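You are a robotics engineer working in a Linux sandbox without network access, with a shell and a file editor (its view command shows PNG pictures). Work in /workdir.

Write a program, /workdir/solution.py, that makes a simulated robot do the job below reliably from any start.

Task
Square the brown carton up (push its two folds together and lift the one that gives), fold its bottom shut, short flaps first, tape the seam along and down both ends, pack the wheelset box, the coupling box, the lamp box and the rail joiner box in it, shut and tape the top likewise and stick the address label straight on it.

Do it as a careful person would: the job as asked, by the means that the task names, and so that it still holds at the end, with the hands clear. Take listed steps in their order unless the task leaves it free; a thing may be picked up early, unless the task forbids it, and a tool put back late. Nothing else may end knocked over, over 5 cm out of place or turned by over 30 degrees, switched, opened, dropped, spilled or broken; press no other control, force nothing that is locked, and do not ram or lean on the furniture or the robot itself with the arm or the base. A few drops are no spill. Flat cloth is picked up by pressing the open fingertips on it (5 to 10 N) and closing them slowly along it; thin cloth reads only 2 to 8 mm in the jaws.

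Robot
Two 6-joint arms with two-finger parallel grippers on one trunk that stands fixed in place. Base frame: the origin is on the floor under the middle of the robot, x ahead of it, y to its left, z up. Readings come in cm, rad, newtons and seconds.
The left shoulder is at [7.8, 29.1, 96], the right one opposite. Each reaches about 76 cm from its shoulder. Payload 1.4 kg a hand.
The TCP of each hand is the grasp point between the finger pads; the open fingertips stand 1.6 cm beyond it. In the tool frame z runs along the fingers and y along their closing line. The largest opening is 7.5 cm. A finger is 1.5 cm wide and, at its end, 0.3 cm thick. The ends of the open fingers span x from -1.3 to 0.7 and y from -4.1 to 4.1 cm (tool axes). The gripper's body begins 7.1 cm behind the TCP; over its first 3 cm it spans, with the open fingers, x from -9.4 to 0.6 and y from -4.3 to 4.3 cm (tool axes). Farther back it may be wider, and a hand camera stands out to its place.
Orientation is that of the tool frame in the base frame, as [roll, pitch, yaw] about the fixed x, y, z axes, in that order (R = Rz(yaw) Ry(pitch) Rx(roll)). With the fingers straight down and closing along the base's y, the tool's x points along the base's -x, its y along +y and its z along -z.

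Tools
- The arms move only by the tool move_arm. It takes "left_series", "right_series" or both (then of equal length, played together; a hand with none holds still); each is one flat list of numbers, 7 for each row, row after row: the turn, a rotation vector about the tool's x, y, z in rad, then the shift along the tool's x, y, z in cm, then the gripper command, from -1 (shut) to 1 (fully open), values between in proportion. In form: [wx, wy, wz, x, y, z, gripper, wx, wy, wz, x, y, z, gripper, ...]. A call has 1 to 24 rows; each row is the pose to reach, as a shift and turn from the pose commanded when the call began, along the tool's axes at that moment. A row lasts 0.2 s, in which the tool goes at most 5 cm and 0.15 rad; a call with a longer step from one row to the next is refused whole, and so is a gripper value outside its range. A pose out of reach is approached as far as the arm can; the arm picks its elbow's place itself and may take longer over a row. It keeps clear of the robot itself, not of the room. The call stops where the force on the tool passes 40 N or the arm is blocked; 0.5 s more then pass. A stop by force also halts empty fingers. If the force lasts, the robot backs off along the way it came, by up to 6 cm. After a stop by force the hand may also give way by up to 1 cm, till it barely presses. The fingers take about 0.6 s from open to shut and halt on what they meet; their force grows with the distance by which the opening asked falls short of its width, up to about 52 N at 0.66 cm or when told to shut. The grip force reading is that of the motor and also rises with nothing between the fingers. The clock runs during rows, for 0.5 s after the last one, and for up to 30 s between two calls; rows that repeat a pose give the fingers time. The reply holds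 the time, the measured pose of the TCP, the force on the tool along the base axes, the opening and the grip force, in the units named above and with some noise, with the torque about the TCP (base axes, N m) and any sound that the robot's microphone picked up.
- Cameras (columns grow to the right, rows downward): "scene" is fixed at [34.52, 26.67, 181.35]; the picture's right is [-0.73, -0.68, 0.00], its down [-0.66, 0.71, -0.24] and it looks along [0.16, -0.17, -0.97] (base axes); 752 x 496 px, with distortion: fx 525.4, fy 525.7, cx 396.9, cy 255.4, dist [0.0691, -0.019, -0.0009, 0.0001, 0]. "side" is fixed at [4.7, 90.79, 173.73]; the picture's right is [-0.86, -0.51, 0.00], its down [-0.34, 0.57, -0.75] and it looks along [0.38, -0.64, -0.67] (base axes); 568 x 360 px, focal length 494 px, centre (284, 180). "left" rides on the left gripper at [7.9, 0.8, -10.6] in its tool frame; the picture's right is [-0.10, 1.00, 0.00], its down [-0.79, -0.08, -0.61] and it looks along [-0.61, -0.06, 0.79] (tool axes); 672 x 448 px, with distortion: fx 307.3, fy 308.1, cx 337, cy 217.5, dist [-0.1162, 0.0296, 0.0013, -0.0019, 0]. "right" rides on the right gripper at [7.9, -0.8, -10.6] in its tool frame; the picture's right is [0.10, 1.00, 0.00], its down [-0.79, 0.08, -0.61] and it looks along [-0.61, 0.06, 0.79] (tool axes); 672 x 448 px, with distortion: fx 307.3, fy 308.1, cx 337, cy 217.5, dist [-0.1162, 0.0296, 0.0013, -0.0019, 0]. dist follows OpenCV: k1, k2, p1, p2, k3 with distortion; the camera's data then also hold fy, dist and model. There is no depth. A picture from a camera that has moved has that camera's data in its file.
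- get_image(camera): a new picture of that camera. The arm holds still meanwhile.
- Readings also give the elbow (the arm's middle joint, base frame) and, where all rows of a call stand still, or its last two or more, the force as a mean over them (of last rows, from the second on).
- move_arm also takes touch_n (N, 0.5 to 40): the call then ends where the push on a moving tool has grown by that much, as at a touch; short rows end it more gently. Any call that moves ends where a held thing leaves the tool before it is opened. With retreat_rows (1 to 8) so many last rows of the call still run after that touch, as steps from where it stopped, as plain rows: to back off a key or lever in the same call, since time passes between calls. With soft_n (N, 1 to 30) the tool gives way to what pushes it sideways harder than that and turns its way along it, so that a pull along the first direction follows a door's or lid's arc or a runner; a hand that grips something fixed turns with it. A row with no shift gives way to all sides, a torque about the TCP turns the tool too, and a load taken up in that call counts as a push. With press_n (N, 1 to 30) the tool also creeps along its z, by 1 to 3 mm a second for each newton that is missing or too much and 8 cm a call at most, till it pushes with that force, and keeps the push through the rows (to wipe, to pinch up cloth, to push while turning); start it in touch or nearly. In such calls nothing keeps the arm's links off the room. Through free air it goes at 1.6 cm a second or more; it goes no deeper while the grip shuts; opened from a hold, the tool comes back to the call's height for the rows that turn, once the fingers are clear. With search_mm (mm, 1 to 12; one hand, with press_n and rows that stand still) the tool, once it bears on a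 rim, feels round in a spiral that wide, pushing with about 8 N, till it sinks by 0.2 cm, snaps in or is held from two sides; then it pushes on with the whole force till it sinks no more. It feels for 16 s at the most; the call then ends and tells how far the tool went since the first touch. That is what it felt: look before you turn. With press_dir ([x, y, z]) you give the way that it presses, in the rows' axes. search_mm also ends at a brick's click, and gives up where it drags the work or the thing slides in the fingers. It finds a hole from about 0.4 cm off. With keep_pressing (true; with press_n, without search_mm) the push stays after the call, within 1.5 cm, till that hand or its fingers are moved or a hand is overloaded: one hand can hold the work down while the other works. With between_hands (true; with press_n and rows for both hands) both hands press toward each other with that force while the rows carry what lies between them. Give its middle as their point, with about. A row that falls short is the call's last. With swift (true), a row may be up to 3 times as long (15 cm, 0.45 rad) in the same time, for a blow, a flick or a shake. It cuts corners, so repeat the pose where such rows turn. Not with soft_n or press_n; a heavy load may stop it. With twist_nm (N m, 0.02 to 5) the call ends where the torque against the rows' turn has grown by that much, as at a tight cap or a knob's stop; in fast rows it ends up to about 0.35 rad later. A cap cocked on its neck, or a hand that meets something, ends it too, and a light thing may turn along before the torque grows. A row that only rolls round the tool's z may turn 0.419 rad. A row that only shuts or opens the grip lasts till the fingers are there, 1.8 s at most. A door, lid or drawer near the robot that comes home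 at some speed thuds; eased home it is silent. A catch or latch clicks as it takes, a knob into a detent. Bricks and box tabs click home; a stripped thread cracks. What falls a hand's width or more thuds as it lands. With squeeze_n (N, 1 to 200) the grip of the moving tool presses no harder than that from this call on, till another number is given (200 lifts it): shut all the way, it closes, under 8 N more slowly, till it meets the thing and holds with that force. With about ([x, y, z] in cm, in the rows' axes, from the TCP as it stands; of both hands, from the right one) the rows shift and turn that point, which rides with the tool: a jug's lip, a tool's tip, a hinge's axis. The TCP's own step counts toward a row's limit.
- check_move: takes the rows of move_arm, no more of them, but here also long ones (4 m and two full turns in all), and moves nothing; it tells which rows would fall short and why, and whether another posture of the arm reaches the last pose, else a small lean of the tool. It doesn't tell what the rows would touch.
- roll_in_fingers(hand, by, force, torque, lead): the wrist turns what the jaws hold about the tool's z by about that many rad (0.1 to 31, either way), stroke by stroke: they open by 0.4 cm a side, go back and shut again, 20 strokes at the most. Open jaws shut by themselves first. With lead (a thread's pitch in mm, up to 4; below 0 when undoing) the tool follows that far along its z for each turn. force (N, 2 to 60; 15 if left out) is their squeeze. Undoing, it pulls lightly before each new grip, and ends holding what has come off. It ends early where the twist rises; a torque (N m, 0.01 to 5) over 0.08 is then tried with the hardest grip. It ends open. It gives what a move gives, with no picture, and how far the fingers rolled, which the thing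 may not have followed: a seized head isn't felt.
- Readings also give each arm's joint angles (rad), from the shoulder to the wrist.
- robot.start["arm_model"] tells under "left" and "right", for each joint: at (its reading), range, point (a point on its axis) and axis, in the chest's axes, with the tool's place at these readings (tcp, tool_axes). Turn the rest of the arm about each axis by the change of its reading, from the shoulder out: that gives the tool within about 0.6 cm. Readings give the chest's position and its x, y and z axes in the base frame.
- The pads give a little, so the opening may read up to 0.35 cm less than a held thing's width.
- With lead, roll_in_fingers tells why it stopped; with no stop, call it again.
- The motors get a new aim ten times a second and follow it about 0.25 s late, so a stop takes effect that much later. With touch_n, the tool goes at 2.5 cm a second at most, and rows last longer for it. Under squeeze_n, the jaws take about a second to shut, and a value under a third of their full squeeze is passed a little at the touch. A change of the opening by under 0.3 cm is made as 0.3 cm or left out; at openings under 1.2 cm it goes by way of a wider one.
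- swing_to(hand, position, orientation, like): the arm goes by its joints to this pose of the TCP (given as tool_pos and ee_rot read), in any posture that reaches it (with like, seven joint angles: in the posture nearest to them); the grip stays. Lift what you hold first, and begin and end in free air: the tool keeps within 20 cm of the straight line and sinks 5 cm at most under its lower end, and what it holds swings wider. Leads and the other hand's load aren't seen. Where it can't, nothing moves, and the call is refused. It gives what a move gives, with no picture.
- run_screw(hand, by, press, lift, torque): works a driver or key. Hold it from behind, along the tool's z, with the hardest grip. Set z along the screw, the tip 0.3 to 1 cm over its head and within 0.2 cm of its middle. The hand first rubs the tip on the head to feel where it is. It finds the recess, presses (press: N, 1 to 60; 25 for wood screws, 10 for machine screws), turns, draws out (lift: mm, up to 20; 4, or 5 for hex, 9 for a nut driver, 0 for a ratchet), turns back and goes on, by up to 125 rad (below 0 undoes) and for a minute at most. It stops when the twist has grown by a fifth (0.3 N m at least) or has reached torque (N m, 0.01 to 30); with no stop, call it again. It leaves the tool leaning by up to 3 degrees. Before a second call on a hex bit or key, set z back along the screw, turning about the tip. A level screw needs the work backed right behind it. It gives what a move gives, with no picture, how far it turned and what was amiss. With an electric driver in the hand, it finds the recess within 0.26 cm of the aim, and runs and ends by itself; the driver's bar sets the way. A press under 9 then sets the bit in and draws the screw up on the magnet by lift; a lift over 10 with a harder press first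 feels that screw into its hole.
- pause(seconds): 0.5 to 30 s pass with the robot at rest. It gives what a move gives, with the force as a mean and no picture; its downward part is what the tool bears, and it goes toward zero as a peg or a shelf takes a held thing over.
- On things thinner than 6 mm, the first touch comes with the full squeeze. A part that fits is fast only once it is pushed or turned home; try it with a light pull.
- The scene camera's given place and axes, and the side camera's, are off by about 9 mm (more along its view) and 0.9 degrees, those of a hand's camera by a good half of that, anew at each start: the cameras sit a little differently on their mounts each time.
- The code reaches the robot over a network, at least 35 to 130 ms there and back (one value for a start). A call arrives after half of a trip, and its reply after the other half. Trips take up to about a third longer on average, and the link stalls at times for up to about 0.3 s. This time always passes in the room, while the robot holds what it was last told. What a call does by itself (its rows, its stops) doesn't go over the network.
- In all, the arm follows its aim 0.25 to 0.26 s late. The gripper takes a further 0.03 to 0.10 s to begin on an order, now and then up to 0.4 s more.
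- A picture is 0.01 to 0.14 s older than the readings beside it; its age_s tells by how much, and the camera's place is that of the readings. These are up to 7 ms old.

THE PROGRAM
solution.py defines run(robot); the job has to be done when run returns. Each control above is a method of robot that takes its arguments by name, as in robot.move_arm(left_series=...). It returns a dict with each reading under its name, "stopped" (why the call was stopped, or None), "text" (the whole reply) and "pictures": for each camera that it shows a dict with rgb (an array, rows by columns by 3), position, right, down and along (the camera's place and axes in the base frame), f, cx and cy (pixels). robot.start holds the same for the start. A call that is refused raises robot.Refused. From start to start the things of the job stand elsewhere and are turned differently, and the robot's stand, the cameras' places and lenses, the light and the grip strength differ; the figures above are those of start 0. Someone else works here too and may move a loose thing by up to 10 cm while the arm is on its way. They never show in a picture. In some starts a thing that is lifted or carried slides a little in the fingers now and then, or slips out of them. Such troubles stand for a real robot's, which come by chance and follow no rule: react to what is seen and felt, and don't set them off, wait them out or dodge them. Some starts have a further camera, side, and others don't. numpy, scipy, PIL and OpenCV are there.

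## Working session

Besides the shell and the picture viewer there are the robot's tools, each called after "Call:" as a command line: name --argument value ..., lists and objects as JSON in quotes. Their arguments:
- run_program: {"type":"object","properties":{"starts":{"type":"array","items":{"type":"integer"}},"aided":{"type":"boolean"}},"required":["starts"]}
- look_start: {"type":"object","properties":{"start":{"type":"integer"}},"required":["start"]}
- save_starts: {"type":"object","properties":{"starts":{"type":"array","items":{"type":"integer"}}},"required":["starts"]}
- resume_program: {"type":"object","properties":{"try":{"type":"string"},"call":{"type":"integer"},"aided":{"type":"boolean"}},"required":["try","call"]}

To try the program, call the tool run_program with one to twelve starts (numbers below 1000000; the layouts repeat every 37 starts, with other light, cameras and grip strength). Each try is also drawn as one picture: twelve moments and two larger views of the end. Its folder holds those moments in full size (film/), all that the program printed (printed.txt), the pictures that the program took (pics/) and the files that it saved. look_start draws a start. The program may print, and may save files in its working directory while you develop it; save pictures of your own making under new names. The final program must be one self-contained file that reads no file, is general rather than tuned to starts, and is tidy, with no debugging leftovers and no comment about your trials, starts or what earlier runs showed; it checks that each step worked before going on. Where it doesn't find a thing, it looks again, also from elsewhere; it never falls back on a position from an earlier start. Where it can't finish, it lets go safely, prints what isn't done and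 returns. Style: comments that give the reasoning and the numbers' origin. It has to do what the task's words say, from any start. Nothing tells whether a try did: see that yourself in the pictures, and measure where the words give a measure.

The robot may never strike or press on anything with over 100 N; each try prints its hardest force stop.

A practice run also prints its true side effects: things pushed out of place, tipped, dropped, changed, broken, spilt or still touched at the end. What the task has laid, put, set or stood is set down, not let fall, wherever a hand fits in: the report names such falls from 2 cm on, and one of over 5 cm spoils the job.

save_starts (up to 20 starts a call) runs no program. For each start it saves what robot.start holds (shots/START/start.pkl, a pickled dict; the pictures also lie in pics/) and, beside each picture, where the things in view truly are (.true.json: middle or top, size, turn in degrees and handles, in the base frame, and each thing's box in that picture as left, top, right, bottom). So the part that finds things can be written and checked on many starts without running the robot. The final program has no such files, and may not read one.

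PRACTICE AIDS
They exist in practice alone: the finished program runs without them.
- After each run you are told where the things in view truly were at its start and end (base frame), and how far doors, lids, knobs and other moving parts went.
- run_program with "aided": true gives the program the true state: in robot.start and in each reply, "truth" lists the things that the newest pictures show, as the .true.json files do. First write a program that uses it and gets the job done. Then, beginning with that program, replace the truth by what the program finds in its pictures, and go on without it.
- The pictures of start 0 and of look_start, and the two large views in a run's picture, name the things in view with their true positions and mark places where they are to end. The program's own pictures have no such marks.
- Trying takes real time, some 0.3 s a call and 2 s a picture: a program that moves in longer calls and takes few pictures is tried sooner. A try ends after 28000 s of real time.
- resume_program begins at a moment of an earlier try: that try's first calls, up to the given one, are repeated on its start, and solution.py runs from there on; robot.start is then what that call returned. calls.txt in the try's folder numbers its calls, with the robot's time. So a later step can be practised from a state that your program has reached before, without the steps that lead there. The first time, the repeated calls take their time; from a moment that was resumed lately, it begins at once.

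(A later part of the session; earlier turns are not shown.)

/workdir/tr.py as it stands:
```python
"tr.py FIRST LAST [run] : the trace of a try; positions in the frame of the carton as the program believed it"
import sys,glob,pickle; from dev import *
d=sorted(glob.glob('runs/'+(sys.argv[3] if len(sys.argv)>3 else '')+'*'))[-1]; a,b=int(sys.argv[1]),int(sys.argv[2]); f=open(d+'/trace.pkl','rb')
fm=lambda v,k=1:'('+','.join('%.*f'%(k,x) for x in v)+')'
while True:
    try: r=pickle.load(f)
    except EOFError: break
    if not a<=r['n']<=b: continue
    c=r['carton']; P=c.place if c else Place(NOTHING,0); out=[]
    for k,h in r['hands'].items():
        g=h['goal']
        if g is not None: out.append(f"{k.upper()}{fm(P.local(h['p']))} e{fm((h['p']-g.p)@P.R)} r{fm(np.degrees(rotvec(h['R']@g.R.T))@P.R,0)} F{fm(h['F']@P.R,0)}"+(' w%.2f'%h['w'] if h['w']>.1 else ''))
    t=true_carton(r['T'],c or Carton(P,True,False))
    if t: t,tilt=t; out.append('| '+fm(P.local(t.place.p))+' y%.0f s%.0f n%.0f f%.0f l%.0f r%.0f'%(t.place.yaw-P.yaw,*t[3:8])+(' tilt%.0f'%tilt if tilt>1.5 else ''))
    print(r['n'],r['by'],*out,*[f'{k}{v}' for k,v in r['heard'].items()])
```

```bash
cd /workdir; python3 tr.py 557 582 083_start24 | cut -c1-170; echo; python3 tr.py 530 550 083_start25 | cut -c1-170
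```

```text
557 feel:526 R(4.9,-6.5,5.8) e(-0.1,-0.5,-0.2) r(-1,0,-0) F(-0,0,1) | (-0.0,-0.2,-0.1) y1 s0 n90 f90 l90 r90
558 feel:526 R(5.0,-6.4,5.5) e(-0.0,-0.4,-0.1) r(-1,0,-0) F(0,-0,1) | (-0.0,-0.2,-0.1) y1 s0 n90 f90 l90 r90
559 feel:526 R(5.0,-6.3,5.4) e(-0.0,-0.3,0.2) r(-0,-0,0) F(-1,0,2) | (-0.0,-0.2,-0.1) y1 s0 n90 f90 l90 r90
560 feel:529 R(5.0,-6.5,4.9) e(-0.0,-0.5,-0.6) r(-1,0,-0) F(-0,1,17) | (-0.0,-0.2,-0.1) y1 s0 n90 f90 l90 r90
562 travel:542 L(0.7,-13.9,7.5) e(0.7,0.2,0.5) r(0,-1,-0) F(-1,0,-4) w2.18 | (-0.0,-0.0,-0.1) y0 s0 n90 f90 l90 r90
563 lay_strip:1998 L(0.4,-14.2,0.3) e(0.4,0.1,0.3) r(-0,-1,-0) F(-3,0,-4) w2.18 | (-0.0,-0.0,-0.1) y0 s0 n90 f90 l90 r90
564 feel:522 L(0.4,-13.3,0.4) e(0.4,-0.0,0.4) r(-0,-1,0) F(-0,0,-5) w2.18 | (-0.0,-0.0,-0.1) y0 s0 n90 f90 l90 r90
565 feel:526 L(0.6,-12.7,0.5) e(0.6,-0.0,0.5) r(-0,-1,0) F(1,-2,-5) w2.18 | (-0.0,-0.0,-0.1) y0 s0 n90 f90 l90 r90
566 feel:526 L(0.6,-12.5,0.6) e(0.6,-0.4,0.6) r(-1,-1,-0) F(0,-1,-5) w2.18 | (-0.0,-0.0,-0.1) y0 s0 n90 f90 l90 r90
567 feel:529 L(0.2,-11.9,0.2) e(0.2,0.6,0.2) r(0,-0,1) F(-1,-5,-3) w2.18 | (-0.0,-0.0,-0.1) y0 s0 n90 f90 l90 r90 rip1
568 lay_strip:2000 L(-0.1,-11.8,4.0) e(-0.1,0.7,-0.2) r(0,0,2) F(0,-5,-6) w2.18 | (-0.0,-0.0,-0.1) y0 s0 n90 f90 l90 r90 rip3 snap1
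569 lay_strip:2002 L(0.8,-9.2,7.1) e(0.8,1.1,0.9) r(1,-2,2) F(1,-1,-1) w2.18 | (-0.0,-0.0,-0.1) y0 s0 n90 f90 l90 r90
571 lay_strip:2003 L(0.6,1.9,6.6) e(0.6,-0.1,0.5) r(-0,-1,0) F(-1,-1,4) w2.18 | (-0.0,-0.0,-0.1) y0 s0 n90 f90 l90 r90 rip4
572 lay_strip:2006 L(0.2,9.8,6.3) e(0.2,0.2,-0.3) r(1,0,0) F(-0,-2,2) w2.18 | (-0.0,-0.0,-0.1) y0 s0 n90 f90 l90 r90 rip3
573 down_left_end:1972 L(0.3,14.3,4.6) e(0.3,0.4,-0.1) r(2,-0,0) F(0,-1,-3) w2.18 | (-0.0,-0.0,-0.1) y0 s0 n90 f90 l90 r90
574 feel:522 L(0.1,13.2,4.5) e(0.1,0.3,-0.2) r(1,-0,-0) F(0,-2,-5) w2.18 | (-0.0,-0.0,-0.1) y0 s0 n90 f90 l90 r90
575 feel:526 L(0.2,12.8,4.6) e(0.2,0.3,-0.1) r(1,-0,-0) F(2,2,-4) w2.18 | (-0.0,-0.0,-0.1) y0 s0 n90 f90 l90 r90
576 feel:526 L(0.4,12.7,4.6) e(0.4,0.6,-0.0) r(2,-1,0) F(0,3,-4) w2.18 | (-0.0,-0.0,-0.1) y0 s0 n90 f90 l90 r90
577 feel:529 L(-0.2,11.4,5.9) e(-0.2,-1.1,1.2) r(-2,-0,-1) F(0,4,-1) w2.18 | (-0.0,-0.0,-0.1) y0 s0 n90 f90 l90 r90 rip1
578 down_left_end:1974 L(-1.8,7.6,5.5) e(-1.8,-4.9,5.0) r(-15,2,-5) F(2,2,5) w2.18 | (-0.0,-0.0,-0.1) y0 s0 n90 f90 l90 r90
579 down_left_end:1978 L(-0.2,6.2,5.5) e(-0.2,-6.5,5.1) r(-15,-2,-4) F(-1,1,10) w2.20 | (-0.0,-0.0,-0.1) y0 s0 n90 f90 l90 r90
580 down_left_end:1978 L(1.4,6.2,5.8) e(1.4,-6.5,5.3) r(-13,-5,-4) F(-1,-1,14) w2.22 | (-0.0,-0.0,-0.1) y0 s0 n90 f90 l90 r90 rip1 snap1
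581 down_left_end:1979 L(0.5,21.1,11.1) e(0.5,0.6,0.6) r(1,-1,0) F(-1,-0,-6) w2.18 | (-0.0,-0.0,-0.1) y0 s0 n90 f90 l90 r90 rip1 snap1
582 lay_strip:2008 R(4.9,-6.2,9.1) e(-0.0,-0.4,-0.4) r(-1,0,0) F(2,2,-1) | (-0.0,-0.0,-0.1) y0 s0 n90 f90 l90 r90

530 feel:522 L(0.4,-13.2,0.4) e(0.4,0.1,0.4) r(0,-1,0) F(-0,0,-4) w2.18 | (0.0,-0.2,-0.0) y-1 s0 n90 f90 l90 r90
531 feel:526 L(0.3,-12.6,0.5) e(0.3,0.1,0.5) r(0,-1,0) F(2,-2,-5) w2.18 | (0.0,-0.2,-0.0) y-1 s0 n90 f90 l90 r90
532 feel:526 L(0.3,-12.2,0.3) e(0.3,-0.1,0.3) r(-0,-1,-0) F(2,-2,-4) w2.18 | (0.0,-0.2,-0.0) y-1 s0 n90 f90 l90 r90
533 feel:526 L(0.4,-12.1,0.4) e(0.4,-0.6,0.4) r(-1,-1,-0) F(0,-2,-3) w2.18 | (0.0,-0.2,-0.0) y-1 s0 n90 f90 l90 r90
534 feel:529 L(0.1,-11.6,0.3) e(0.1,0.5,0.3) r(0,-0,1) F(2,-5,-3) w2.18 | (0.0,-0.2,-0.1) y-1 s0 n90 f90 l90 r90 rip1
535 lay_strip:2000 L(-0.2,-11.5,4.0) e(-0.2,0.6,-0.2) r(1,0,0) F(0,-6,-6) w2.18 | (0.0,-0.2,-0.1) y-1 s0 n90 f90 l90 r90 rip1
536 lay_strip:2002 L(-0.2,-7.8,6.6) e(-0.2,2.0,0.4) r(3,0,2) F(0,-0,-4) w2.18 | (0.0,-0.2,-0.1) y-1 s0 n90 f90 l90 r90 rip1
538 lay_strip:2003 L(-0.4,2.5,5.4) e(-0.4,0.5,-0.6) r(1,1,0) F(1,-1,3) w2.18 | (0.0,-0.2,-0.1) y-1 s0 n90 f90 l90 r90 rip5
539 lay_strip:2006 L(0.0,10.2,5.4) e(0.0,0.6,-0.1) r(1,-0,1) F(0,-2,4) w2.18 | (0.0,-0.2,-0.1) y-1 s0 n90 f90 l90 r90 rip2
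540 down_left_end:1972 L(0.1,14.4,3.7) e(0.1,0.5,0.2) r(1,-0,0) F(-1,-2,-4) w2.18 | (0.0,-0.2,-0.1) y-1 s0 n90 f90 l90 r90
541 feel:522 L(0.0,13.4,3.5) e(0.0,0.5,-0.1) r(1,-0,-0) F(1,0,-4) w2.18 | (0.0,-0.2,-0.1) y-1 s0 n90 f90 l90 r90
542 feel:526 L(-0.0,12.9,3.4) e(-0.0,0.4,-0.1) r(1,-0,-0) F(1,1,-4) w2.18 | (0.0,-0.2,-0.1) y-1 s0 n90 f90 l90 r90
543 feel:526 L(-0.0,12.5,3.4) e(-0.0,0.4,-0.1) r(1,-0,-0) F(0,1,-5) w2.18 | (0.0,-0.2,-0.1) y-1 s0 n90 f90 l90 r90
544 feel:526 L(-0.1,12.1,3.5) e(-0.1,0.4,-0.0) r(1,-0,-0) F(2,2,-5) w2.18 | (0.0,-0.2,-0.1) y-1 s0 n90 f90 l90 r90
545 feel:526 L(-0.0,11.9,3.5) e(-0.0,0.6,-0.0) r(1,-0,-0) F(1,2,-4) w2.18 | (0.0,-0.2,-0.1) y-1 s0 n90 f90 l90 r90
546 feel:526 L(0.2,11.8,3.4) e(0.2,0.9,-0.1) r(2,-1,1) F(0,3,-5) w2.18 | (0.0,-0.2,-0.1) y-1 s0 n90 f90 l90 r90
547 feel:529 L(-0.2,11.3,3.5) e(-0.2,-0.1,-0.1) r(1,-0,-1) F(0,6,-4) w2.18 | (-0.0,-0.3,-0.0) y-1 s0 n90 f90 l90 r90 rip1
548 down_left_end:1974 L(-0.2,11.3,-0.8) e(-0.2,-0.1,-0.2) r(1,0,-1) F(-2,6,-2) w2.18 | (-0.0,-0.3,-0.1) y-1 s0 n90 f90 l90 r90 rip2 snap1
549 down_left_end:1978 L(-0.0,11.9,-0.5) e(-0.0,0.3,0.2) r(0,-0,-1) F(2,5,-5) w2.18 | (-0.0,-0.3,-0.1) y-1 s0 n90 f90 l90 r90 rip1 snap1
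550 down_left_end:1979 L(0.3,19.8,10.1) e(0.3,0.4,0.6) r(1,-1,-0) F(0,0,-4) w2.18 | (-0.0,-0.3,-0.1) y-1 s0 n90 f90 l90 r90
```

```bash
cd /workdir; python3 tr.py 594 629 083_start24 | cut -c1-150; python3 tr.py 244 263 083_start24 | cut -c1-150
```

```text
594 travel:542 L(-21.6,34.1,1.4) e(-0.5,-0.7,-0.4) r(-1,1,0) F(-0,-1,-0) w7.48 | (-0.1,0.0,-0.1) y-0 s0 n90 f90 l90 rnan
596 grasp_gun:1431 L(-21.7,34.0,-4.6) e(-0.6,-0.8,-0.3) r(-1,1,0) F(-1,-2,6) w7.48 | (-0.1,0.0,-0.1) y-0 s0 n90 f90 l90 rnan
597 grasp_gun:1432 L(-21.3,34.4,-4.6) e(-0.2,-0.4,-0.3) r(-0,0,0) F(0,-0,2) w2.18 | (-0.1,0.0,-0.1) y-0 s0 n90 f90 l90 rnan
598 take_gun:1478 L(-21.5,34.3,1.3) e(-0.4,-0.5,-0.4) r(-0,1,0) F(1,-1,-5) w2.18 | (-0.1,0.0,-0.1) y-0 s0 n90 f90 l90 rnan
600 travel:542 R(4.9,-6.5,8.2) e(-0.1,-0.5,-0.2) r(-1,0,-0) F(0,1,1) | (-0.1,0.0,-0.1) y-1 s0 n90 f90 l90 r90
602 feel:522 R(5.0,-6.4,6.3) e(-0.0,-0.4,-0.2) r(-1,0,-1) F(-1,-1,1) | (-0.1,0.0,-0.1) y-1 s0 n90 f90 l90 r90
603 feel:526 R(5.0,-6.5,5.8) e(-0.0,-0.5,-0.3) r(-1,1,-1) F(0,1,-0) | (-0.1,0.0,-0.1) y-1 s0 n90 f90 l90 r90
604 feel:526 R(5.0,-6.4,5.5) e(0.0,-0.4,-0.1) r(-1,0,-0) F(-0,-0,1) | (-0.1,0.0,-0.1) y-1 s0 n90 f90 l90 r90
605 feel:526 R(5.0,-6.3,5.4) e(-0.0,-0.3,0.2) r(-0,0,-0) F(-2,-1,3) | (-0.1,0.0,-0.1) y-1 s0 n90 f90 l90 r90
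606 feel:529 R(5.0,-6.5,4.8) e(-0.0,-0.5,-0.6) r(-1,1,-0) F(0,-1,16) | (-0.1,0.0,-0.1) y-1 s0 n90 f90 l90 r90
609 travel:542 L(-0.1,-14.6,7.6) e(-0.1,-0.5,0.6) r(-1,0,0) F(2,-1,-4) w2.18 | (-0.0,-0.1,-0.1) y1 s0 n90 f90 l90 r90
610 lay_strip:1998 L(-0.1,-14.9,0.6) e(-0.1,-0.6,0.6) r(-1,-0,0) F(-1,1,-3) w2.18 | (-0.0,-0.1,-0.1) y1 s0 n90 f90 l90 r90
611 feel:522 L(-0.0,-13.9,0.6) e(-0.0,-0.6,0.6) r(-1,-0,0) F(1,-0,-3) w2.18 | (-0.0,-0.1,-0.1) y1 s0 n90 f90 l90 r90
612 feel:526 L(-0.1,-13.4,0.8) e(-0.1,-0.7,0.8) r(-1,-0,0) F(1,-1,-4) w2.18 | (-0.0,-0.1,-0.1) y1 s0 n90 f90 l90 r90
613 feel:526 L(-0.2,-12.7,0.6) e(-0.2,-0.6,0.6) r(-1,0,0) F(1,-1,-4) w2.18 | (-0.0,-0.1,-0.1) y1 s0 n90 f90 l90 r90
614 feel:526 L(-0.1,-12.4,0.6) e(-0.1,-0.9,0.6) r(-1,-0,-0) F(1,-1,-4) w2.18 | (-0.0,-0.1,-0.1) y1 s0 n90 f90 l90 r90
615 feel:526 L(-0.0,-12.3,0.8) e(-0.0,-1.4,0.8) r(-3,-0,-1) F(2,-4,-5) w2.18 | (-0.0,-0.1,-0.1) y1 s0 n90 f90 l90 r90
616 feel:529 L(-0.5,-12.0,0.3) e(-0.5,-0.1,0.3) r(-1,1,2) F(0,-5,-3) w2.18 | (-0.0,-0.1,-0.1) y0 s0 n90 f90 l90 r90 rip1
617 lay_strip:2000 L(-0.4,-11.9,4.4) e(-0.4,0.0,0.2) r(-1,1,2) F(-1,-6,-4) w2.18 | (-0.0,-0.1,-0.1) y0 s0 n90 f90 l90 r90
618 lay_strip:2002 L(-0.2,-8.5,6.8) e(-0.2,1.1,0.5) r(2,1,2) F(2,-2,-3) w2.18 | (-0.0,-0.1,-0.1) y0 s0 n90 f90 l90 r90 rip1 snap1
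620 lay_strip:2003 L(-0.0,1.4,6.2) e(-0.0,-0.6,0.1) r(-1,0,0) F(-1,0,7) w2.18 | (-0.0,-0.1,-0.1) y0 s0 n90 f90 l90 r90 rip4
621 lay_strip:2006 L(-0.3,9.3,5.9) e(-0.3,-0.3,-0.3) r(-1,1,0) F(0,-2,4) w2.18 | (-0.0,-0.1,-0.1) y0 s0 n90 f90 l90 r90 rip2
622 down_left_end:1972 L(-0.2,13.6,3.9) e(-0.2,-0.3,-0.3) r(0,0,0) F(-1,-0,-4) w2.18 | (-0.0,-0.1,-0.1) y0 s0 n90 f90 l90 r90 rip1
623 feel:522 L(-0.2,12.7,4.0) e(-0.2,-0.2,-0.3) r(0,1,0) F(1,1,-5) w2.18 | (-0.0,-0.1,-0.1) y0 s0 n90 f90 l90 r90
624 feel:526 L(-0.2,12.4,3.9) e(-0.2,-0.1,-0.4) r(0,1,0) F(1,2,-5) w2.18 | (-0.0,-0.1,-0.1) y0 s0 n90 f90 l90 r90
625 feel:526 L(-0.0,12.3,3.8) e(-0.0,0.2,-0.4) r(1,-0,0) F(1,3,-5) w2.18 | (-0.0,-0.1,-0.1) y0 s0 n90 f90 l90 r90
626 feel:529 L(-0.2,11.9,3.9) e(-0.2,-0.4,-0.3) r(0,0,-0) F(-1,5,-2) w2.18 | (-0.0,-0.1,-0.1) y1 s0 n90 f90 l90 r90 rip1
627 down_left_end:1974 L(-0.4,11.8,-0.7) e(-0.4,-0.5,-0.7) r(0,1,-0) F(-0,7,-3) w2.18 | (-0.0,-0.1,-0.1) y1 s0 n90 f90 l90 r90 rip2 snap1
628 down_left_end:1978 L(-0.2,12.2,-0.1) e(-0.2,-0.2,-0.2) r(0,-0,0) F(-0,6,-4) w2.18 | (-0.0,-0.1,-0.1) y1 s0 n90 f90 l90 r90 rip1 snap1
629 down_left_end:1979 L(0.2,20.2,10.1) e(0.2,-0.1,-0.1) r(0,-0,0) F(0,-1,-5) w2.18 | (-0.0,-0.1,-0.1) y1 s0 n90 f90 l90 r90
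245 travel:542 L(0.4,-14.0,7.4) e(0.4,0.1,0.4) r(0,-1,-0) F(1,0,-4) w2.18 | (-0.0,-0.2,0.0) y1 s-0 n90 f90 l90 r90
246 lay_strip:1998 L(0.3,-14.3,0.4) e(0.3,0.0,0.4) r(-0,-1,-0) F(-1,0,-4) w2.18 | (-0.0,-0.2,0.0) y1 s-0 n90 f90 l90 r90
247 feel:522 L(0.4,-13.3,0.5) e(0.4,-0.0,0.5) r(-0,-1,-0) F(1,-1,-4) w2.18 | (-0.0,-0.2,0.0) y1 s-0 n90 f90 l90 r90
248 feel:526 L(0.4,-12.6,0.3) e(0.4,0.1,0.3) r(0,-1,0) F(1,-1,-4) w2.18 | (-0.0,-0.2,0.0) y1 s-0 n90 f90 l90 r90
249 feel:526 L(0.5,-12.5,0.6) e(0.5,-0.4,0.6) r(-1,-1,-0) F(0,-1,-4) w2.18 | (-0.0,-0.2,0.0) y1 s-0 n90 f90 l90 r90
250 feel:529 L(0.2,-11.9,0.3) e(0.2,0.5,0.3) r(0,-1,1) F(1,-5,-5) w2.18 | (-0.0,-0.2,0.0) y1 s-0 n90 f90 l90 r90
251 lay_strip:2000 L(-0.1,-11.8,4.2) e(-0.1,0.6,-0.0) r(0,0,1) F(0,-6,-5) w2.18 | (-0.0,-0.2,0.0) y1 s-0 n90 f90 l90 r90 rip2
252 lay_strip:2002 L(0.6,-9.0,7.2) e(0.6,1.2,1.0) r(1,-2,2) F(-0,-1,-4) w2.18 | (-0.0,-0.2,0.0) y1 s-0 n90 f90 l90 r90 rip1
254 lay_strip:2003 L(0.7,2.1,6.5) e(0.7,0.1,0.5) r(0,-2,0) F(0,-1,5) w2.18 | (-0.0,-0.2,0.0) y1 s-0 n90 f90 l90 r90 rip4
255 lay_strip:2006 L(0.1,9.9,6.3) e(0.1,0.3,-0.3) r(0,0,0) F(0,-2,2) w2.18 | (-0.0,-0.2,0.0) y1 s-0 n90 f90 l90 r90 rip3
256 down_left_end:1972 L(0.3,14.2,4.7) e(0.3,0.3,0.0) r(2,-1,0) F(1,-1,-4) w2.18 | (-0.0,-0.2,0.0) y1 s-0 n90 f90 l90 r90
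257 feel:522 L(0.2,13.3,4.6) e(0.2,0.4,-0.1) r(1,-0,-0) F(1,2,-4) w2.18 | (-0.0,-0.2,0.0) y1 s-0 n90 f90 l90 r90
258 feel:526 L(0.2,12.9,4.6) e(0.2,0.4,-0.1) r(1,-0,-0) F(1,2,-4) w2.18 | (-0.0,-0.2,0.0) y1 s-0 n90 f90 l90 r90
259 feel:526 L(0.1,12.5,4.5) e(0.1,0.4,-0.1) r(1,-0,-0) F(1,2,-4) w2.18 | (-0.0,-0.2,0.0) y1 s-0 n90 f90 l90 r90
260 feel:526 L(0.5,12.4,4.5) e(0.5,0.7,-0.2) r(2,-1,1) F(1,3,-4) w2.18 | (-0.0,-0.2,0.0) y1 s-0 n90 f90 l90 r90
261 feel:529 L(0.1,12.0,4.7) e(0.1,-0.0,0.1) r(1,-0,-0) F(-1,4,-3) w2.18 | (-0.1,-0.2,0.0) y1 s-0 n90 f90 l90 r90 rip1
262 down_left_end:1974 L(-0.0,12.0,0.5) e(-0.0,-0.0,0.0) r(1,-0,-1) F(-1,5,-3) w2.18 | (-0.2,-0.3,0.0) y2 s-0 n90 f90 l90 r90 rip1
263 down_left_end:1978 L(0.1,12.4,0.7) e(0.1,0.1,0.2) r(0,-1,-0) F(0,4,-5) w2.18 | (-0.2,-0.3,0.0) y2 s-0 n90 f90 l90 r90 snap1
```

```bash
cd /workdir; cat src/d_vision.py
```

```text
# ---------------------------------------------------------------------------------------
# Seeing: a thing is found by laying its outline and colours over the picture
# ---------------------------------------------------------------------------------------

# Hue (degrees) of each colour, and how far it may stray under a colour cast.
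HUES = {"red": (0, 16), "orange": (31, 12), "yellow": (50, 14), "green": (140, 45),
        "blue": (218, 22)}
DIRECTIONS = 12   # edges are sorted into so many directions


class Shape:
    """What a thing looks like in its own axes: solid blocks, edges and coloured spots."""

    def __init__(self):
        self.blocks, self.points, self.tangents, self.spots = [], [], [], {}

    def edge(self, start, end, spacing=0.7):
        count = int(length(end - start) / spacing) + 1
        shares = (np.arange(count)[:, None] + 0.5) / count
        self.points.append(start + (end - start) * shares)
        self.tangents.append(np.tile((end - start) / length(end - start), (count, 1)))

    def outline(self, corners, spacing=0.7):
        for start, end in zip(corners, np.roll(corners, 1, axis=0)):
            self.edge(start, end, spacing)

    def ring(self, middle, radius):
        self.outline([middle + radius * vec(cos(a), sin(a), 0) for a in range(0, 360, 12)])

    def sheet(self, corner, a, b, open_start=False, open_end=False):
        """A rectangle of card that spans a and b from its corner. An end that runs on into
        the next sheet is open: it shows no edge."""
        self.edge(corner, corner + b)
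        self.edge(corner + a, corner + a + b)
        for start, is_open in ((corner, open_start), (corner + b, open_end)):
            if not is_open:
                self.edge(start, start + a)
        u, v = a / length(a), b / length(b)
        self.blocks.append(Block(corner + (a + b) / 2, np.column_stack([u, v, np.cross(u, v)]),
                                 vec(length(a), length(b), 0.03) / 2))

    def cuboid(self, middle, size, spacing=0.7):
        half = vec(*size) / 2
        top = middle + half * np.array([(1, 1, 1), (1, -1, 1), (-1, -1, 1), (-1, 1, 1)])
        self.outline(top, spacing)
        self.outline(top - Z * size[2], spacing)
        for corner in top:
            self.edge(corner, corner - Z * size[2], spacing)
        self.blocks.append(Block(vec(*middle), LEVEL, half))

    def paint(self, colour, xs, ys, zs):
        grid = np.stack(np.meshgrid(xs, ys, zs), -1).reshape(-1, 3)
        self.spots[colour] = np.vstack([self.spots.get(colour, grid[:0]), grid])


def hidden(points, eye, blocks, slack=0.25):
    """Which points have a block between them and the eye, not counting one they lie on."""
    if not blocks:
        return np.zeros(len(points), bool)
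    start, halves = in_blocks(points, blocks)
    ray = in_blocks(eye, blocks)[0] - start
    distance = length(ray)
    ray /= distance[..., None]
    ray[np.abs(ray) < 1e-6] = 1e-6
    a, b = (-halves - start) / ray, (halves - start) / ray
    enters, leaves = np.minimum(a, b).max(-1), np.maximum(a, b).min(-1)
    return ((leaves > np.maximum(enters, slack)) & (leaves < distance)).any(-1)


class View:
    """One picture, freed of distortion, with maps of its edges and colours."""

    def __init__(self, picture, covers=(), shrink=1):
        self.eye = vec(*picture["position"])
        self.axes = np.array([picture[name] for name in ("right", "down", "along")], float)
        self.focal = vec(picture["f"], picture.get("fy", picture["f"])) / shrink
        self.centre = (vec(picture["cx"], picture["cy"]) + 0.5) / shrink - 0.5
        self.covers = list(covers)
        lens = np.vstack([np.column_stack([np.diag(self.focal), self.centre]), Z])
        distortion = vec(*picture.get("dist", [0] * 5))
        rgb = cv2.resize(picture["rgb"], None, fx=1 / shrink, fy=1 / shrink, interpolation=cv2.INTER_AREA)
        filled = cv2.undistort(np.ones(rgb.shape[:2], np.float32), lens, distortion)
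        self.filled = cv2.erode(filled, np.ones((7, 7)), borderValue=0)
        self.rgb = rgb = cv2.undistort(rgb, lens, distortion)
        self.hue, self.saturation, self.value = cv2.split(
            cv2.cvtColor(cv2.GaussianBlur(rgb, (0, 0), 0.8).astype(np.float32) / 255,
                         cv2.COLOR_RGB2HSV))

        # Logarithms make an edge as strong in shadow as in light. Card on wood differs
        # more in tint than in brightness, so the two tints count double.
        red, green, blue = cv2.split(np.log(rgb.astype(np.float32) + 15))
        layers = [cv2.GaussianBlur(layer, (0, 0), blur) for layer, blur in (
            ((red + green + blue) / 3, 0.7), (2 * (red - green), 1.2), (2 * (green - blue), 1.2))]
        slopes = np.array([np.gradient(layer) for layer in layers])
        across = [np.sqrt(((slopes[:, 0] * float(cos(a)) - slopes[:, 1] * float(sin(a))) ** 2).sum(0))
                  for a in np.arange(DIRECTIONS) * 180 / DIRECTIONS]
        # An edge changes the picture across itself but not along itself. A step of 2 % a
        # pixel counts half, so that faint card edges weigh nearly as much as black on white.
        excess = [np.maximum(across[k] - across[k - DIRECTIONS // 2], 0) for k in range(DIRECTIONS)]
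        self.edges = np.array([cv2.GaussianBlur(e / (e + 0.02), (0, 0), 0.7) for e in excess])
        # Where the edges lie amid others, as in print, a match says little.
        self.edges -= np.array([cv2.blur(e, (11, 11)) for e in self.edges]) * 0.5
        # A cut edge shows its flutes, a pattern that changes the picture in every direction.
        busy = np.min([cv2.GaussianBlur(slope, (0, 0), 1.3) for slope in across], 0)
        busy = np.maximum(busy - 1.2 * np.median(busy), 0)
        self.colours = {"flutes": busy / (busy + 0.015)}

    def moved(self, error):
        """The same picture from a camera that is shifted and turned by these six numbers."""
        view = copy.copy(self)
        view.eye, view.axes = self.eye + error[:3], self.axes @ turn(error[3:]).T
        return view

    def colour(self, name):
        """From 0 to 1: how well each pixel has this colour."""
        if name not in self.colours:
            saturation, value = self.saturation, self.value
            if name == "white":
                match = np.clip((0.35 - saturation) * 6, 0, 1) * np.clip((value - 0.4) * 5, 0, 1)
            elif name == "dark":
                match = np.clip((0.45 - value) * 5, 0, 1) * np.clip((0.6 - saturation) * 5, 0, 1)
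            elif name == "card":
                match = (np.abs(self.hue - 31) < 16) * np.clip(saturation * 8 - 1.6, 0, 1)
            elif name == "slot":   # a thin line that is darker than both its sides
                depth = cv2.morphologyEx(np.log(value + 0.05), cv2.MORPH_BLACKHAT, np.ones((7, 7)))
                match = np.clip(cv2.dilate(depth, np.ones((3, 3))) * 6 - 0.3, 0, 1)
            elif name == "slate":
                match = (np.abs(self.hue - 205) < 45) * np.clip(saturation * 8, 0, 1)
            else:
                hue, stray = HUES[name]
                match = (np.exp(-(fold_angle(self.hue - hue) / stray) ** 2)
                         * np.clip(saturation / 0.7, 0, 1))
            self.colours[name] = match.astype(np.float32)
        return self.colours[name]

    def pixels(self, points):
        local = (points - self.eye) @ self.axes.T
        return local[..., :2] / np.maximum(local[..., 2:], 1) * self.focal + self.centre

    def traces(self, points, ahead):
        """For bits of edge from points to ahead: their pixels, normals and directions."""
        uv = self.pixels(points)
        run = self.pixels(ahead) - uv
        angle = np.arctan2(run[..., 1], run[..., 0])
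        return (uv, np.stack([-np.sin(angle), np.cos(angle)], -1),
                np.round(angle / np.pi * DIRECTIONS).astype(int) % DIRECTIONS)

    def shows(self, points):
        inside = sample(self.filled[None], self.pixels(points), 0) > 0.9
        return inside & ~hidden(points, self.eye, self.covers)

    def readings(self, shape, places, spread=0):
        """What the maps show on the shape's edges, and then on its spots of each colour, at
        each of the places (rows of x, y, z, yaw); with each, which points are in view.

        What is hidden is worked out at the first place, so the others must lie near it.
        With a spread, an edge may be that many pixels off.
        """
        c, s = cos(places[:, 3:]), sin(places[:, 3:])
        eye = Place(places[0, :3], places[0, 3]).local(self.eye)

        def placed(points):
            x, y, z = points.T
            return np.stack([c * x - s * y, s * x + c * y, z + 0 * c], -1) + places[:, None, :3]

        points, tangents = np.vstack(shape.points), np.vstack(shape.tangents)
        keep = ~hidden(points, eye, shape.blocks)
        points, ahead = placed(points[keep]), placed(points[keep] + tangents[keep] * 0.3)
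        uv, _, direction = self.traces(points, ahead)
        yield sample(self.spread(spread), uv, direction), self.shows(points[0])
        for name, spots in shape.spots.items():
            spots = placed(spots[~hidden(spots, eye, shape.blocks)])
            yield sample(self.colour(name)[None], self.pixels(spots), 0), self.shows(spots[0])

    def match(self, shape, places, spread=0):
        """How well the shape fits at each of the places. What is covered counts a little
        against a place, or a sliver would fit best."""
        edges, *tints = [(values * clear).sum(-1) / (clear.sum() + 0.15 * (~clear).sum() + 1e-6)
                         for values, clear in self.readings(shape, places, spread)]
        return edges + 0.5 * sum(tints) / max(len(tints), 1)

    def evidence(self, shape, place):
        """For choosing between shapes. It is summed, not averaged: each edge or spot that
        is there counts for a shape, and each that is missing counts against it."""
        edges, *tints = self.readings(shape, np.array([[*place.p, place.yaw]]))
        return (edges[0][0] - 0.15) @ edges[1] + sum(2 * (values[0] - 0.4) @ clear for values, clear in tints)

    def spread(self, reach):
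        if reach not in self.colours:
            patch = np.ones((2 * reach + 1,) * 2, np.uint8)
            self.colours[reach] = np.array([cv2.dilate(e, patch) for e in self.edges])
        return self.colours[reach]

    def polish(self, shape, place, step=0.5):
        """Climbs from a place to the best fit nearby; gives that place and its score."""
        radius = length(np.vstack(shape.points)[:, :2]).mean()
        moves = np.array([(x, y, 0, np.degrees(a / radius))
                          for x in (0, -1, 1) for y in (0, -1, 1) for a in (0, -1, 1)])
        best = np.append(place.p, place.yaw)
        while step > 0.04:
            scores = self.match(shape, best + moves * step)
            best = best + moves[scores.argmax()] * step
            step *= 0.5 if scores.argmax() == 0 else 0.9
        return Place(best[:3], best[3]), scores.max()

    def find(self, shape, guess, reach, swing):
        """The best fit within reach (cm in x and y) and swing (degrees) of a guess."""
        radius = length(np.vstack(shape.points)[:, :2]).mean()
        # A grid whose nearest node is at most three pixels off, tile by tile.
        step = 5 * length(guess.p - self.eye) / self.focal[0]
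        yaws = guess.yaw + both_ways(swing, np.degrees(step / radius))
        tile = np.stack(np.meshgrid(*[both_ways(3 * step, step)] * 2, [0]), -1).reshape(-1, 3)
        leads, reach = [], np.broadcast_to(reach, 2) + step / 2
        for x in both_ways(reach[0] + 3 * step, 7 * step):
            for y in both_ways(reach[1] + 3 * step, 7 * step):
                nodes = [node for node in tile + (x, y, 0) if (np.abs(node[:2]) < reach + 1e-3).all()]
                for sector in np.array_split(np.sort(yaws), int(swing / 20) + 1):
                    sector = sector[np.argsort(np.abs(sector - sector.mean()))]
                    places = np.array([(*guess.p + node, yaw) for yaw in sector for node in nodes])
                    scores = self.match(shape, places, spread=2)
                    leads.append((scores.max(), places[scores.argmax()]))
        leads.sort(key=lambda lead: -lead[0])
        fits = [self.polish(shape, Place(row[:3], row[3]), step / 2) for _, row in leads[:5]]
        return max(fits, key=lambda fit: fit[1])

    def confirms(self, shape, place, enough, within):
        """Whether the thing is still at its place, and fits nowhere near much better."""
        near, score = self.polish(shape, place)
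        best, best_score = self.find(shape, place, 12, 5)
        return (score > enough and length(near.p - place.p) < within
                and (length(best.p - place.p) < within or best_score < 1.15 * score))


def both_ways(reach, step):
    """0, then steps to either side as far as reach."""
    count = int(reach / step + 1e-6)
    return np.array(sorted(range(-count, count + 1), key=abs)) * step


def sample(maps, uv, layer):
    """Values of the maps between their pixels."""
    uv = np.clip(uv, 0, vec(*maps.shape[:0:-1]) - 1.001)
    (u, v), (s, t) = np.moveaxis(uv.astype(int), -1, 0), np.moveaxis(uv % 1, -1, 0)
    return ((maps[layer, v, u] * (1 - s) + maps[layer, v, u + 1] * s) * (1 - t)
            + (maps[layer, v + 1, u] * (1 - s) + maps[layer, v + 1, u + 1] * s) * t)


def box_shape(name, size):
    """A small box about the middle of its foot. White print covers the middle of its top."""
    colour, (long, wide, high) = BOXES[name][0], size
    shape = Shape()
    shape.cuboid(Z * high / 2, (long, wide, high), spacing=0.4)
    along, across = np.linspace(-0.43, 0.43, 7) * long, np.linspace(-0.4, 0.4, 5) * wide
    shape.paint(colour, along, across[[0, -1]], high)
    shape.paint(colour, along[[0, -1]], across, high)
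    return shape


def board_shape():
    shape = Shape()
    x, y = BOARD[0] / 2, BOARD[1] / 2
    shape.outline([vec(x, y, 0), vec(x, -y, 0), vec(-x, -y, 0), vec(-x, y, 0)], spacing=1.5)
    shape.paint("slate", np.linspace(1 - x, x - 1, 15), (1 - y, y - 1), 0)
    shape.paint("slate", (1 - x, x - 1), np.linspace(1 - y, y - 1, 7), 0)
    return shape


def label_shape(on_feeder):
    """The label about its middle, the overhanging end toward -x."""
    shape = Shape()
    x, y = LABEL[0] / 2, LABEL[1] / 2
    shape.outline([vec(x, y, 0), vec(x, -y, 0), vec(-x, -y, 0), vec(-x, y, 0)], spacing=0.4)
    shape.paint("white", np.linspace(0.4 - x, x - 0.4, 9), (0.4 - y, y - 0.4), 0)
    if on_feeder:
        shape.paint("dark", np.linspace(-2, 7.5, 6), (-5, 5), 0)
        shape.paint("dark", (6.6, 7.7), np.linspace(-4, 4, 5), 0)
    return shape


def gun_shape():
    """The tape gun on its side, about the point of the bench under its handle's middle."""
    shape = Shape()
    shape.cuboid(Z * 2.9, (13, 2.2, 3.4))
    shape.paint("red", np.linspace(-6, 6, 12), (-0.4, 0.4), 4.6)
    hub = vec(13, 2.45, 5.5)
    shape.ring(hub, 5.5)
    shape.ring(hub, 3.8)
    shape.paint("red", hub[0] + vec(-2, 0, 2), hub[1] + vec(-2, 0, 2), hub[2])
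    shape.ring(vec(23.5, -3.3, 5.5), 1.25)
    return shape


def flat_shape():
    """The flat carton about the middle of its lower long wall; from above only the left
    and the back wall show, with their flaps and the slots between them."""
    shape = Shape()
    left, crease, right = HALF_Y, HALF_Y - 2 * HALF_X, -HALF_Y - 2 * HALF_X
    shape.outline([vec(OPEN, left, 0.9), vec(OPEN, right, 0.9),
                   vec(-OPEN, right, 0.9), vec(-OPEN, left, 0.9)])
    shape.edge(vec(-OPEN, crease, 1.2), vec(OPEN, crease, 1.2))
    for x in (-LONG_HINGE, LONG_HINGE):
        shape.edge(vec(x, left, 1.2), vec(x, right, 1.2), spacing=2)
    shape.paint("slot", np.outer((-1, 1), np.linspace(5.2, 11.2, 8)).ravel(), crease, 1.0)
    shape.paint("card", np.linspace(1 - OPEN, OPEN - 1, 8), np.linspace(right + 1, left - 1, 10), 1.0)
    return shape


def fingertip_shape(hand, view):
    """The outline of the last 3 cm of the shut fingers, drawn at the height of their tips."""
    points = np.array([(x, y * thick, -back) for y in (-1, 1) for x, thick, back in (
        (0.4, 0.3, 0.3), (-1.1, 0.2, 0.3), (0.4, 0.7, 3.3), (-4.1, 0.3, 3.3))])
    rays = hand.tip + points @ hand.R.T - view.eye
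    level = view.eye - hand.tip + rays * (hand.tip - view.eye)[2] / rays[:, 2:]
    hull = cv2.convexHull(level[:, :2].astype(np.float32), returnPoints=False)[:, 0]
    shape = Shape()
    for a, b in zip(hull, np.roll(hull, 1)):
        if max(points[a, 2], points[b, 2]) > -3:
            shape.edge(level[a], level[b], spacing=0.2)
    # The finger has a recess of the same shape; only its outline has no finger beside it.
    rim = np.vstack(shape.points)
    outward = np.cross(np.vstack(shape.tangents), Z)
    outward *= np.sign((outward * (rim - level.mean(0))).sum(1))[:, None]
    shape.spots = {"finger": rim - 0.4 * outward, "beside": rim + 0.5 * outward}
    return shape


class Carton(namedtuple("Carton", "place lying foot_shut shear near far left right taped",
                        defaults=(0, 0, 0, 0, 0, False))):
    """The opened carton. Its place is the middle of its walls. The end that is worked on
    next is up, or faces the robot while it lies; the other end is its foot. Shear is how
    many degrees its corners are out of square, the far (or upper) wall to the left.
    The next four are how far the flaps of the working end are folded."""

    def grounded(self):
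        """The same, with its middle at the height that the bench gives it."""
        height = MID_X * cos(self.shear) + CARD / 2 if self.lying else SHUT if self.foot_shut else OPEN
        return self._replace(place=self.place._replace(p=vec(*self.place.p[:2], BENCH + height)))

    def shape(self):
        shape = Shape()
        across, along, up = (ry(-90) if self.lying else LEVEL).T
        slant = across * cos(self.shear) + along * sin(self.shear)
        walls = ((-slant * MID_X, along * MID_Y, LONG_HINGE, self.near),
                 (slant * MID_X, along * MID_Y, LONG_HINGE, self.far),
                 (along * MID_Y, slant * MID_X, SHORT_HINGE, self.left),
                 (-along * MID_Y, slant * MID_X, SHORT_HINGE, self.right))
        rims = []
        for middle, half, hinge, fold in walls:
            inward = np.cross(up, half) / length(half)
            inward *= -np.sign(inward @ middle)
            foot = hinge if self.foot_shut else hinge + FLAP
            shape.sheet(middle - half - up * foot, 2 * half, up * (foot + hinge), open_end=abs(fold) < 25)
            flap = FLAP * (up * cos(fold) + inward * sin(fold))
            shape.sheet(middle - half * 0.97 + up * hinge, 1.94 * half, flap, open_start=True, open_end=self.taped)
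            if flap[2] > 2:
                rims.append(middle + up * hinge + flap + half * np.linspace(-0.9, 0.9, 15)[:, None])
        if rims:
            shape.spots["flutes"] = np.vstack(rims)
        for x in (-TAPE / 2, TAPE / 2) if self.taped else ():
            shape.edge(vec(x, -END, SHUT), vec(x, END, SHUT))
        return shape

    def block(self):
        flaps = min(self.near, self.far, self.left, self.right)
        top, foot = SHUT + FLAP * max(cos(flaps), 0), SHUT if self.foot_shut else OPEN
        long = 2 * (END + MID_X * abs(sin(self.shear)))
        if self.lying:
            return block(self.place, ((foot - top) / 2, 0, 0), (top + foot, long, 2 * MID_X + CARD))
        return block(self.place, (0, 0, (top - foot) / 2), (2 * MID_X + CARD, long, top + foot))

    def mended(self, view):
        """The same, moved by the little that makes it fit the view."""
        place = view.polish(self.shape(), self.place)[0]
        return self if place.differs(self.place, 2.5, 5) else self._replace(place=place)

    def limits(self, name):
        """Left alone, a flap springs back but doesn't fold any further. A short flap stays
        down under a long one."""
        if name == "shear":
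            return -75, 45
        if self.lying:
            return 0, 0
        held = name in ("left", "right") and max(self.near, self.far) > 25
        return 70 if held else -15, min(getattr(self, name) + 20, 93)

    def bent(self, name, angle):
        """The same with one angle changed. The upper wall, which shows best, stays put."""
        shift = MID_X * (sin(self.shear) - sin(angle)) if self.lying and name == "shear" else 0
        return self._replace(place=Place(self.place.at(0, shift, 0), self.place.yaw), **{name: angle}).grounded()

    def with_angles(self, view, unknown):
        """Tries the unknown angles in turn, and mends the place after each round."""
        carton = self
        for steps in both_ways(100, 5), both_ways(6, 2):
            for name in unknown:
                low, high = self.limits(name)
                angles = [a for a in getattr(carton, name) + steps if low <= a <= high]
                carton = max([carton] + [carton.bent(name, a) for a in angles],
                             key=lambda c: view.evidence(c.shape(), c.place))
            carton = carton._replace(place=view.polish(carton.shape(), carton.place)[0])
        return carton

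    def fit(self, view, unknown):
        """The carton as the view shows it, and the score."""
        fits = [view.polish(self.shape(), self.place), view.find(self.shape(), self.place, 12, 35)]
        place = fits[int(fits[1][1] > 1.05 * fits[0][1])][0]
        carton = self._replace(place=place)
        if unknown and not self.taped:
            # From above, a flap's lean can pass for a shift of the whole, so both are tried.
            shifts = ([(0, 0)] + [(1.2, 0), (-1.2, 0)] * ("far" in unknown)
                      + [(0, 1.2), (0, -1.2)] * ("left" in unknown))
            carton = max((self._replace(place=Place(place.at(x, y, 0), place.yaw)).with_angles(view, unknown)
                          for x, y in shifts), key=lambda c: view.evidence(c.shape(), c.place))
        return carton, view.polish(carton.shape(), carton.place)[1]
```

```bash
cd /workdir; python3 tr.py 173 184 083_start14 | cut -c1-150; echo ...; python3 tr.py 238 247 083_start14 | cut -c1-150; echo; python3 tr.py 174 184 083_start24 | cut -c1-150; ls runs/083_start14/pics | tail -12; grep -c "left the tool" runs/08*/log.txt
```

```text
174 travel:542 L(-16.6,37.0,-5.2) e(-0.1,0.0,0.2) r(-0,-0,0) F(-1,-2,-0) w7.50 | (-0.1,-0.0,0.1) y-0 s-0 n40 f38 l86 rnan
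176 grasp_gun:1431 L(-16.6,37.0,-11.2) e(-0.1,0.0,0.2) r(-0,-0,0) F(0,1,1) w7.50 | (-0.1,-0.0,0.1) y-0 s-0 n40 fnan l86 rnan
177 grasp_gun:1432 L(-16.4,37.2,-11.2) e(0.1,0.2,0.2) r(0,-0,-1) F(0,1,2) w2.18 | (-0.1,-0.0,0.1) y-0 s-0 n40 fnan l86 rnan
178 take_gun:1478 L(-16.6,37.7,-4.8) e(-0.1,0.7,0.5) r(2,0,-0) F(0,-1,-1) | (-0.1,-0.0,0.1) y-0 s-0 n40 f38 l86 rnan
179 clear_hands:1228 L(-16.5,37.7,-4.9) e(0.0,-0.0,-0.0) r(-0,-0,-0) F(0,0,-0) R(8.5,-70.3,7.9) e(0.0,0.0,-0.0) r(0,0,0) F(-0,0,-1) w2.46 | (-0.1,-0.0
180 clear_hands:1236 L(-15.0,34.1,-2.9) e(0.1,0.1,-0.0) r(-0,-0,-0) F(1,1,-0) | (-0.1,-0.0,0.1) y-0 s-0 n40 f38 l86 rnan
181 clear_hands:1236 R(8.5,-70.3,8.0) e(0.0,0.0,0.0) r(-0,-0,0) F(-0,0,-1) w2.46 | (-0.1,-0.0,0.1) y-0 s-0 n40 f38 l86 rnan
182 travel:542 L(-31.4,32.2,8.1) e(0.0,-0.0,-0.0) r(0,0,-0) F(0,2,0) | (-0.1,-0.0,0.1) y-0 s-0 n40 fnan l86 rnan
184 travel:542 L(-16.6,37.0,-5.3) e(-0.1,0.0,0.1) r(0,-0,0) F(-1,-2,-0) w7.44 | (-0.1,-0.0,0.1) y-0 s-0 n40 f38 l86 rnan
...
238 feel:526 L(0.1,12.6,4.2) e(0.1,0.5,0.0) r(1,-0,-0) F(1,1,-4) w2.18 | (0.0,-0.3,0.0) y1 s-0 n90 f90 l90 r90
239 feel:526 L(0.1,12.2,4.1) e(0.1,0.5,-0.1) r(1,-0,-0) F(1,2,-4) w2.18 | (0.0,-0.3,0.0) y1 s-0 n90 f90 l90 r90
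240 feel:526 L(0.4,12.1,4.2) e(0.4,0.8,-0.0) r(2,-1,0) F(1,3,-4) w2.18 | (0.0,-0.3,0.0) y1 s-0 n90 f90 l90 r90
241 feel:529 L(0.1,11.6,4.3) e(0.1,-0.1,0.1) r(1,-0,-0) F(-1,4,-4) w2.18 | (-0.1,-0.4,0.0) y2 s-0 n90 f90 l90 r90 rip1
242 down_left_end:1974 L(0.1,11.6,-0.1) e(0.1,-0.1,-0.0) r(1,-0,-1) F(-0,6,-3) w2.18 | (-0.1,-0.4,0.0) y2 s-0 n90 f90 l90 r90 rip1
243 down_left_end:1978 L(0.1,12.0,0.2) e(0.1,0.1,0.2) r(0,-0,-1) F(0,5,-4) w2.18 | (-0.1,-0.4,0.0) y2 s-0 n90 f90 l90 r90 snap1
244 down_left_end:1979 L(0.4,20.1,10.8) e(0.4,0.4,0.7) r(1,-1,-0) F(-2,-1,-5) w2.18 | (-0.1,-0.4,0.0) y2 s-0 n90 f90 l90 r90
245 lay_strip:2008 R(5.0,-6.0,9.1) e(0.1,0.0,-0.2) r(-0,0,0) F(-1,-0,-0) | (-0.1,-0.4,0.0) y2 s-0 n90 f90 l90 r90
246 travel:542 L(-4.8,38.2,5.6) e(12.6,1.9,12.0) r(12,-34,8) F(-1,-1,-1) | (-0.1,-0.4,0.0) y2 s-0 n90 f90 l90 r90 thud1
247 clear_hands:1228 L(-4.8,38.2,5.6) e(0.0,0.0,0.0) r(0,0,0) F(-1,-1,-0) R(5.0,-5.9,9.1) e(0.0,0.0,0.0) r(-0,0,0) F(1,1,1) | (-0.1,-0.4,0.0) y2 s-0 n

174 travel:542 L(-22.2,33.7,-5.4) e(-0.1,0.0,-0.0) r(0,-0,0) F(-1,-1,0) w7.50 | (0.0,-0.0,0.1) y-0 s0 n40 f37 l86 rnan
176 grasp_gun:1431 L(-22.1,33.7,-11.3) e(-0.0,0.1,0.1) r(0,-0,0) F(0,0,1) w7.50 | (-0.0,-0.0,0.1) y-0 s0 n40 fnan l86 rnan
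177 grasp_gun:1432 L(-22.0,33.9,-11.3) e(0.1,0.2,0.1) r(1,-0,0) F(1,0,1) w2.18 | (-0.0,-0.0,0.1) y-0 s0 n40 fnan l86 rnan
178 take_gun:1478 L(-22.1,34.0,-5.3) e(0.0,0.4,0.1) r(1,0,0) F(-0,0,-5) w2.18 | (0.0,-0.0,0.1) y-0 s0 n40 f37 l86 rnan
179 travel:542 R(0.1,-4.8,13.4) e(0.1,-0.2,-0.1) r(-0,-0,-0) F(-0,-2,-1) w7.48 | (0.0,-0.0,0.0) y-0 s0 n40 f37 l86 r86
181 tack:1956 R(-0.2,-4.7,4.7) e(-0.2,-0.1,-0.7) r(-1,0,0) F(-0,-1,18) w3.56 | (-0.0,-0.0,0.0) y-0 s-0 n90 f90 l90 r90
183 travel:542 L(-29.6,46.7,0.7) e(-29.6,43.7,-8.8) r(70,68,-32) F(-0,-0,0) | (0.1,-0.1,0.0) y0 s-0 n78 f75 l89 r89
184 clear_hands:1228 L(-13.8,34.5,0.4) e(0.0,0.0,0.0) r(0,0,0) F(-0,0,1) R(0.4,-3.2,6.7) e(-0.0,-0.0,-0.0) r(-0,0,0) F(-1,-0,5) w3.56 | (0.1,-0.1,0.0)
289_left.json
289_left.png
294_scene.json
294_scene.png
298_scene.json
298_scene.png
302_scene.json
302_scene.png
303_left.json
303_left.png
304_right.json
304_right.png
runs/081_start1/log.txt:0
runs/081_start12/log.txt:2
runs/081_start20/log.txt:0
runs/081_start22/log.txt:0
runs/081_start30/log.txt:0
runs/081_start34/log.txt:0
runs/081_start5/log.txt:0
runs/081_start7/log.txt:0
runs/082_start1/log.txt:0
runs/082_start21/log.txt:0
runs/082_start22/log.txt:0
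runs/082_start25/log.txt:2
runs/082_start28/log.txt:0
runs/082_start30/log.txt:0
runs/082_start5/log.txt:2
runs/082_start7/log.txt:0
runs/083_start10/log.txt:0
runs/083_start14/log.txt:4
runs/083_start16/log.txt:0
runs/083_start19/log.txt:0
runs/083_start21/log.txt:0
runs/083_start24/log.txt:2
runs/083_start25/log.txt:0
runs/083_start30/log.txt:0
```

```bash
cd /workdir; cat mont.py; ls runs/083_start14/film; python3 mont.py 2 752 $(ls runs/083_start14/pics/*scene.png | tail -1) $(ls runs/083_start14/pics/*left.png | tail -2) $(ls runs/083_start14/film/* | tail -1)
```

```text
import sys,glob
from PIL import Image, ImageDraw
def mont(files,out,cols=2,w=672):
    ims=[Image.open(f).convert('RGB') for f in files]
    ims=[im.resize((w,int(im.height*w/im.width)),Image.LANCZOS) for im in ims]
    h=max(i.height for i in ims); rows=(len(ims)+cols-1)//cols
    W=Image.new('RGB',(w*cols,h*rows))
    for i,(im,f) in enumerate(zip(ims,files)):
        ImageDraw.Draw(im).text((4,4),f.split('/')[-1],fill=(255,255,0)); W.paste(im,((i%cols)*w,(i//cols)*h))
    W.save(out)
if __name__=='__main__':
    mont(sys.argv[3:],'/workdir/v/m.png',int(sys.argv[1]),int(sys.argv[2]))
00_0s.png
01_37s.png
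02_87s.png
03_129s.png
04_227s.png
05_309s.png
06_370s.png
07_446s.png
08_522s.png
09_569s.png
10_611s.png
11_628s.png
```

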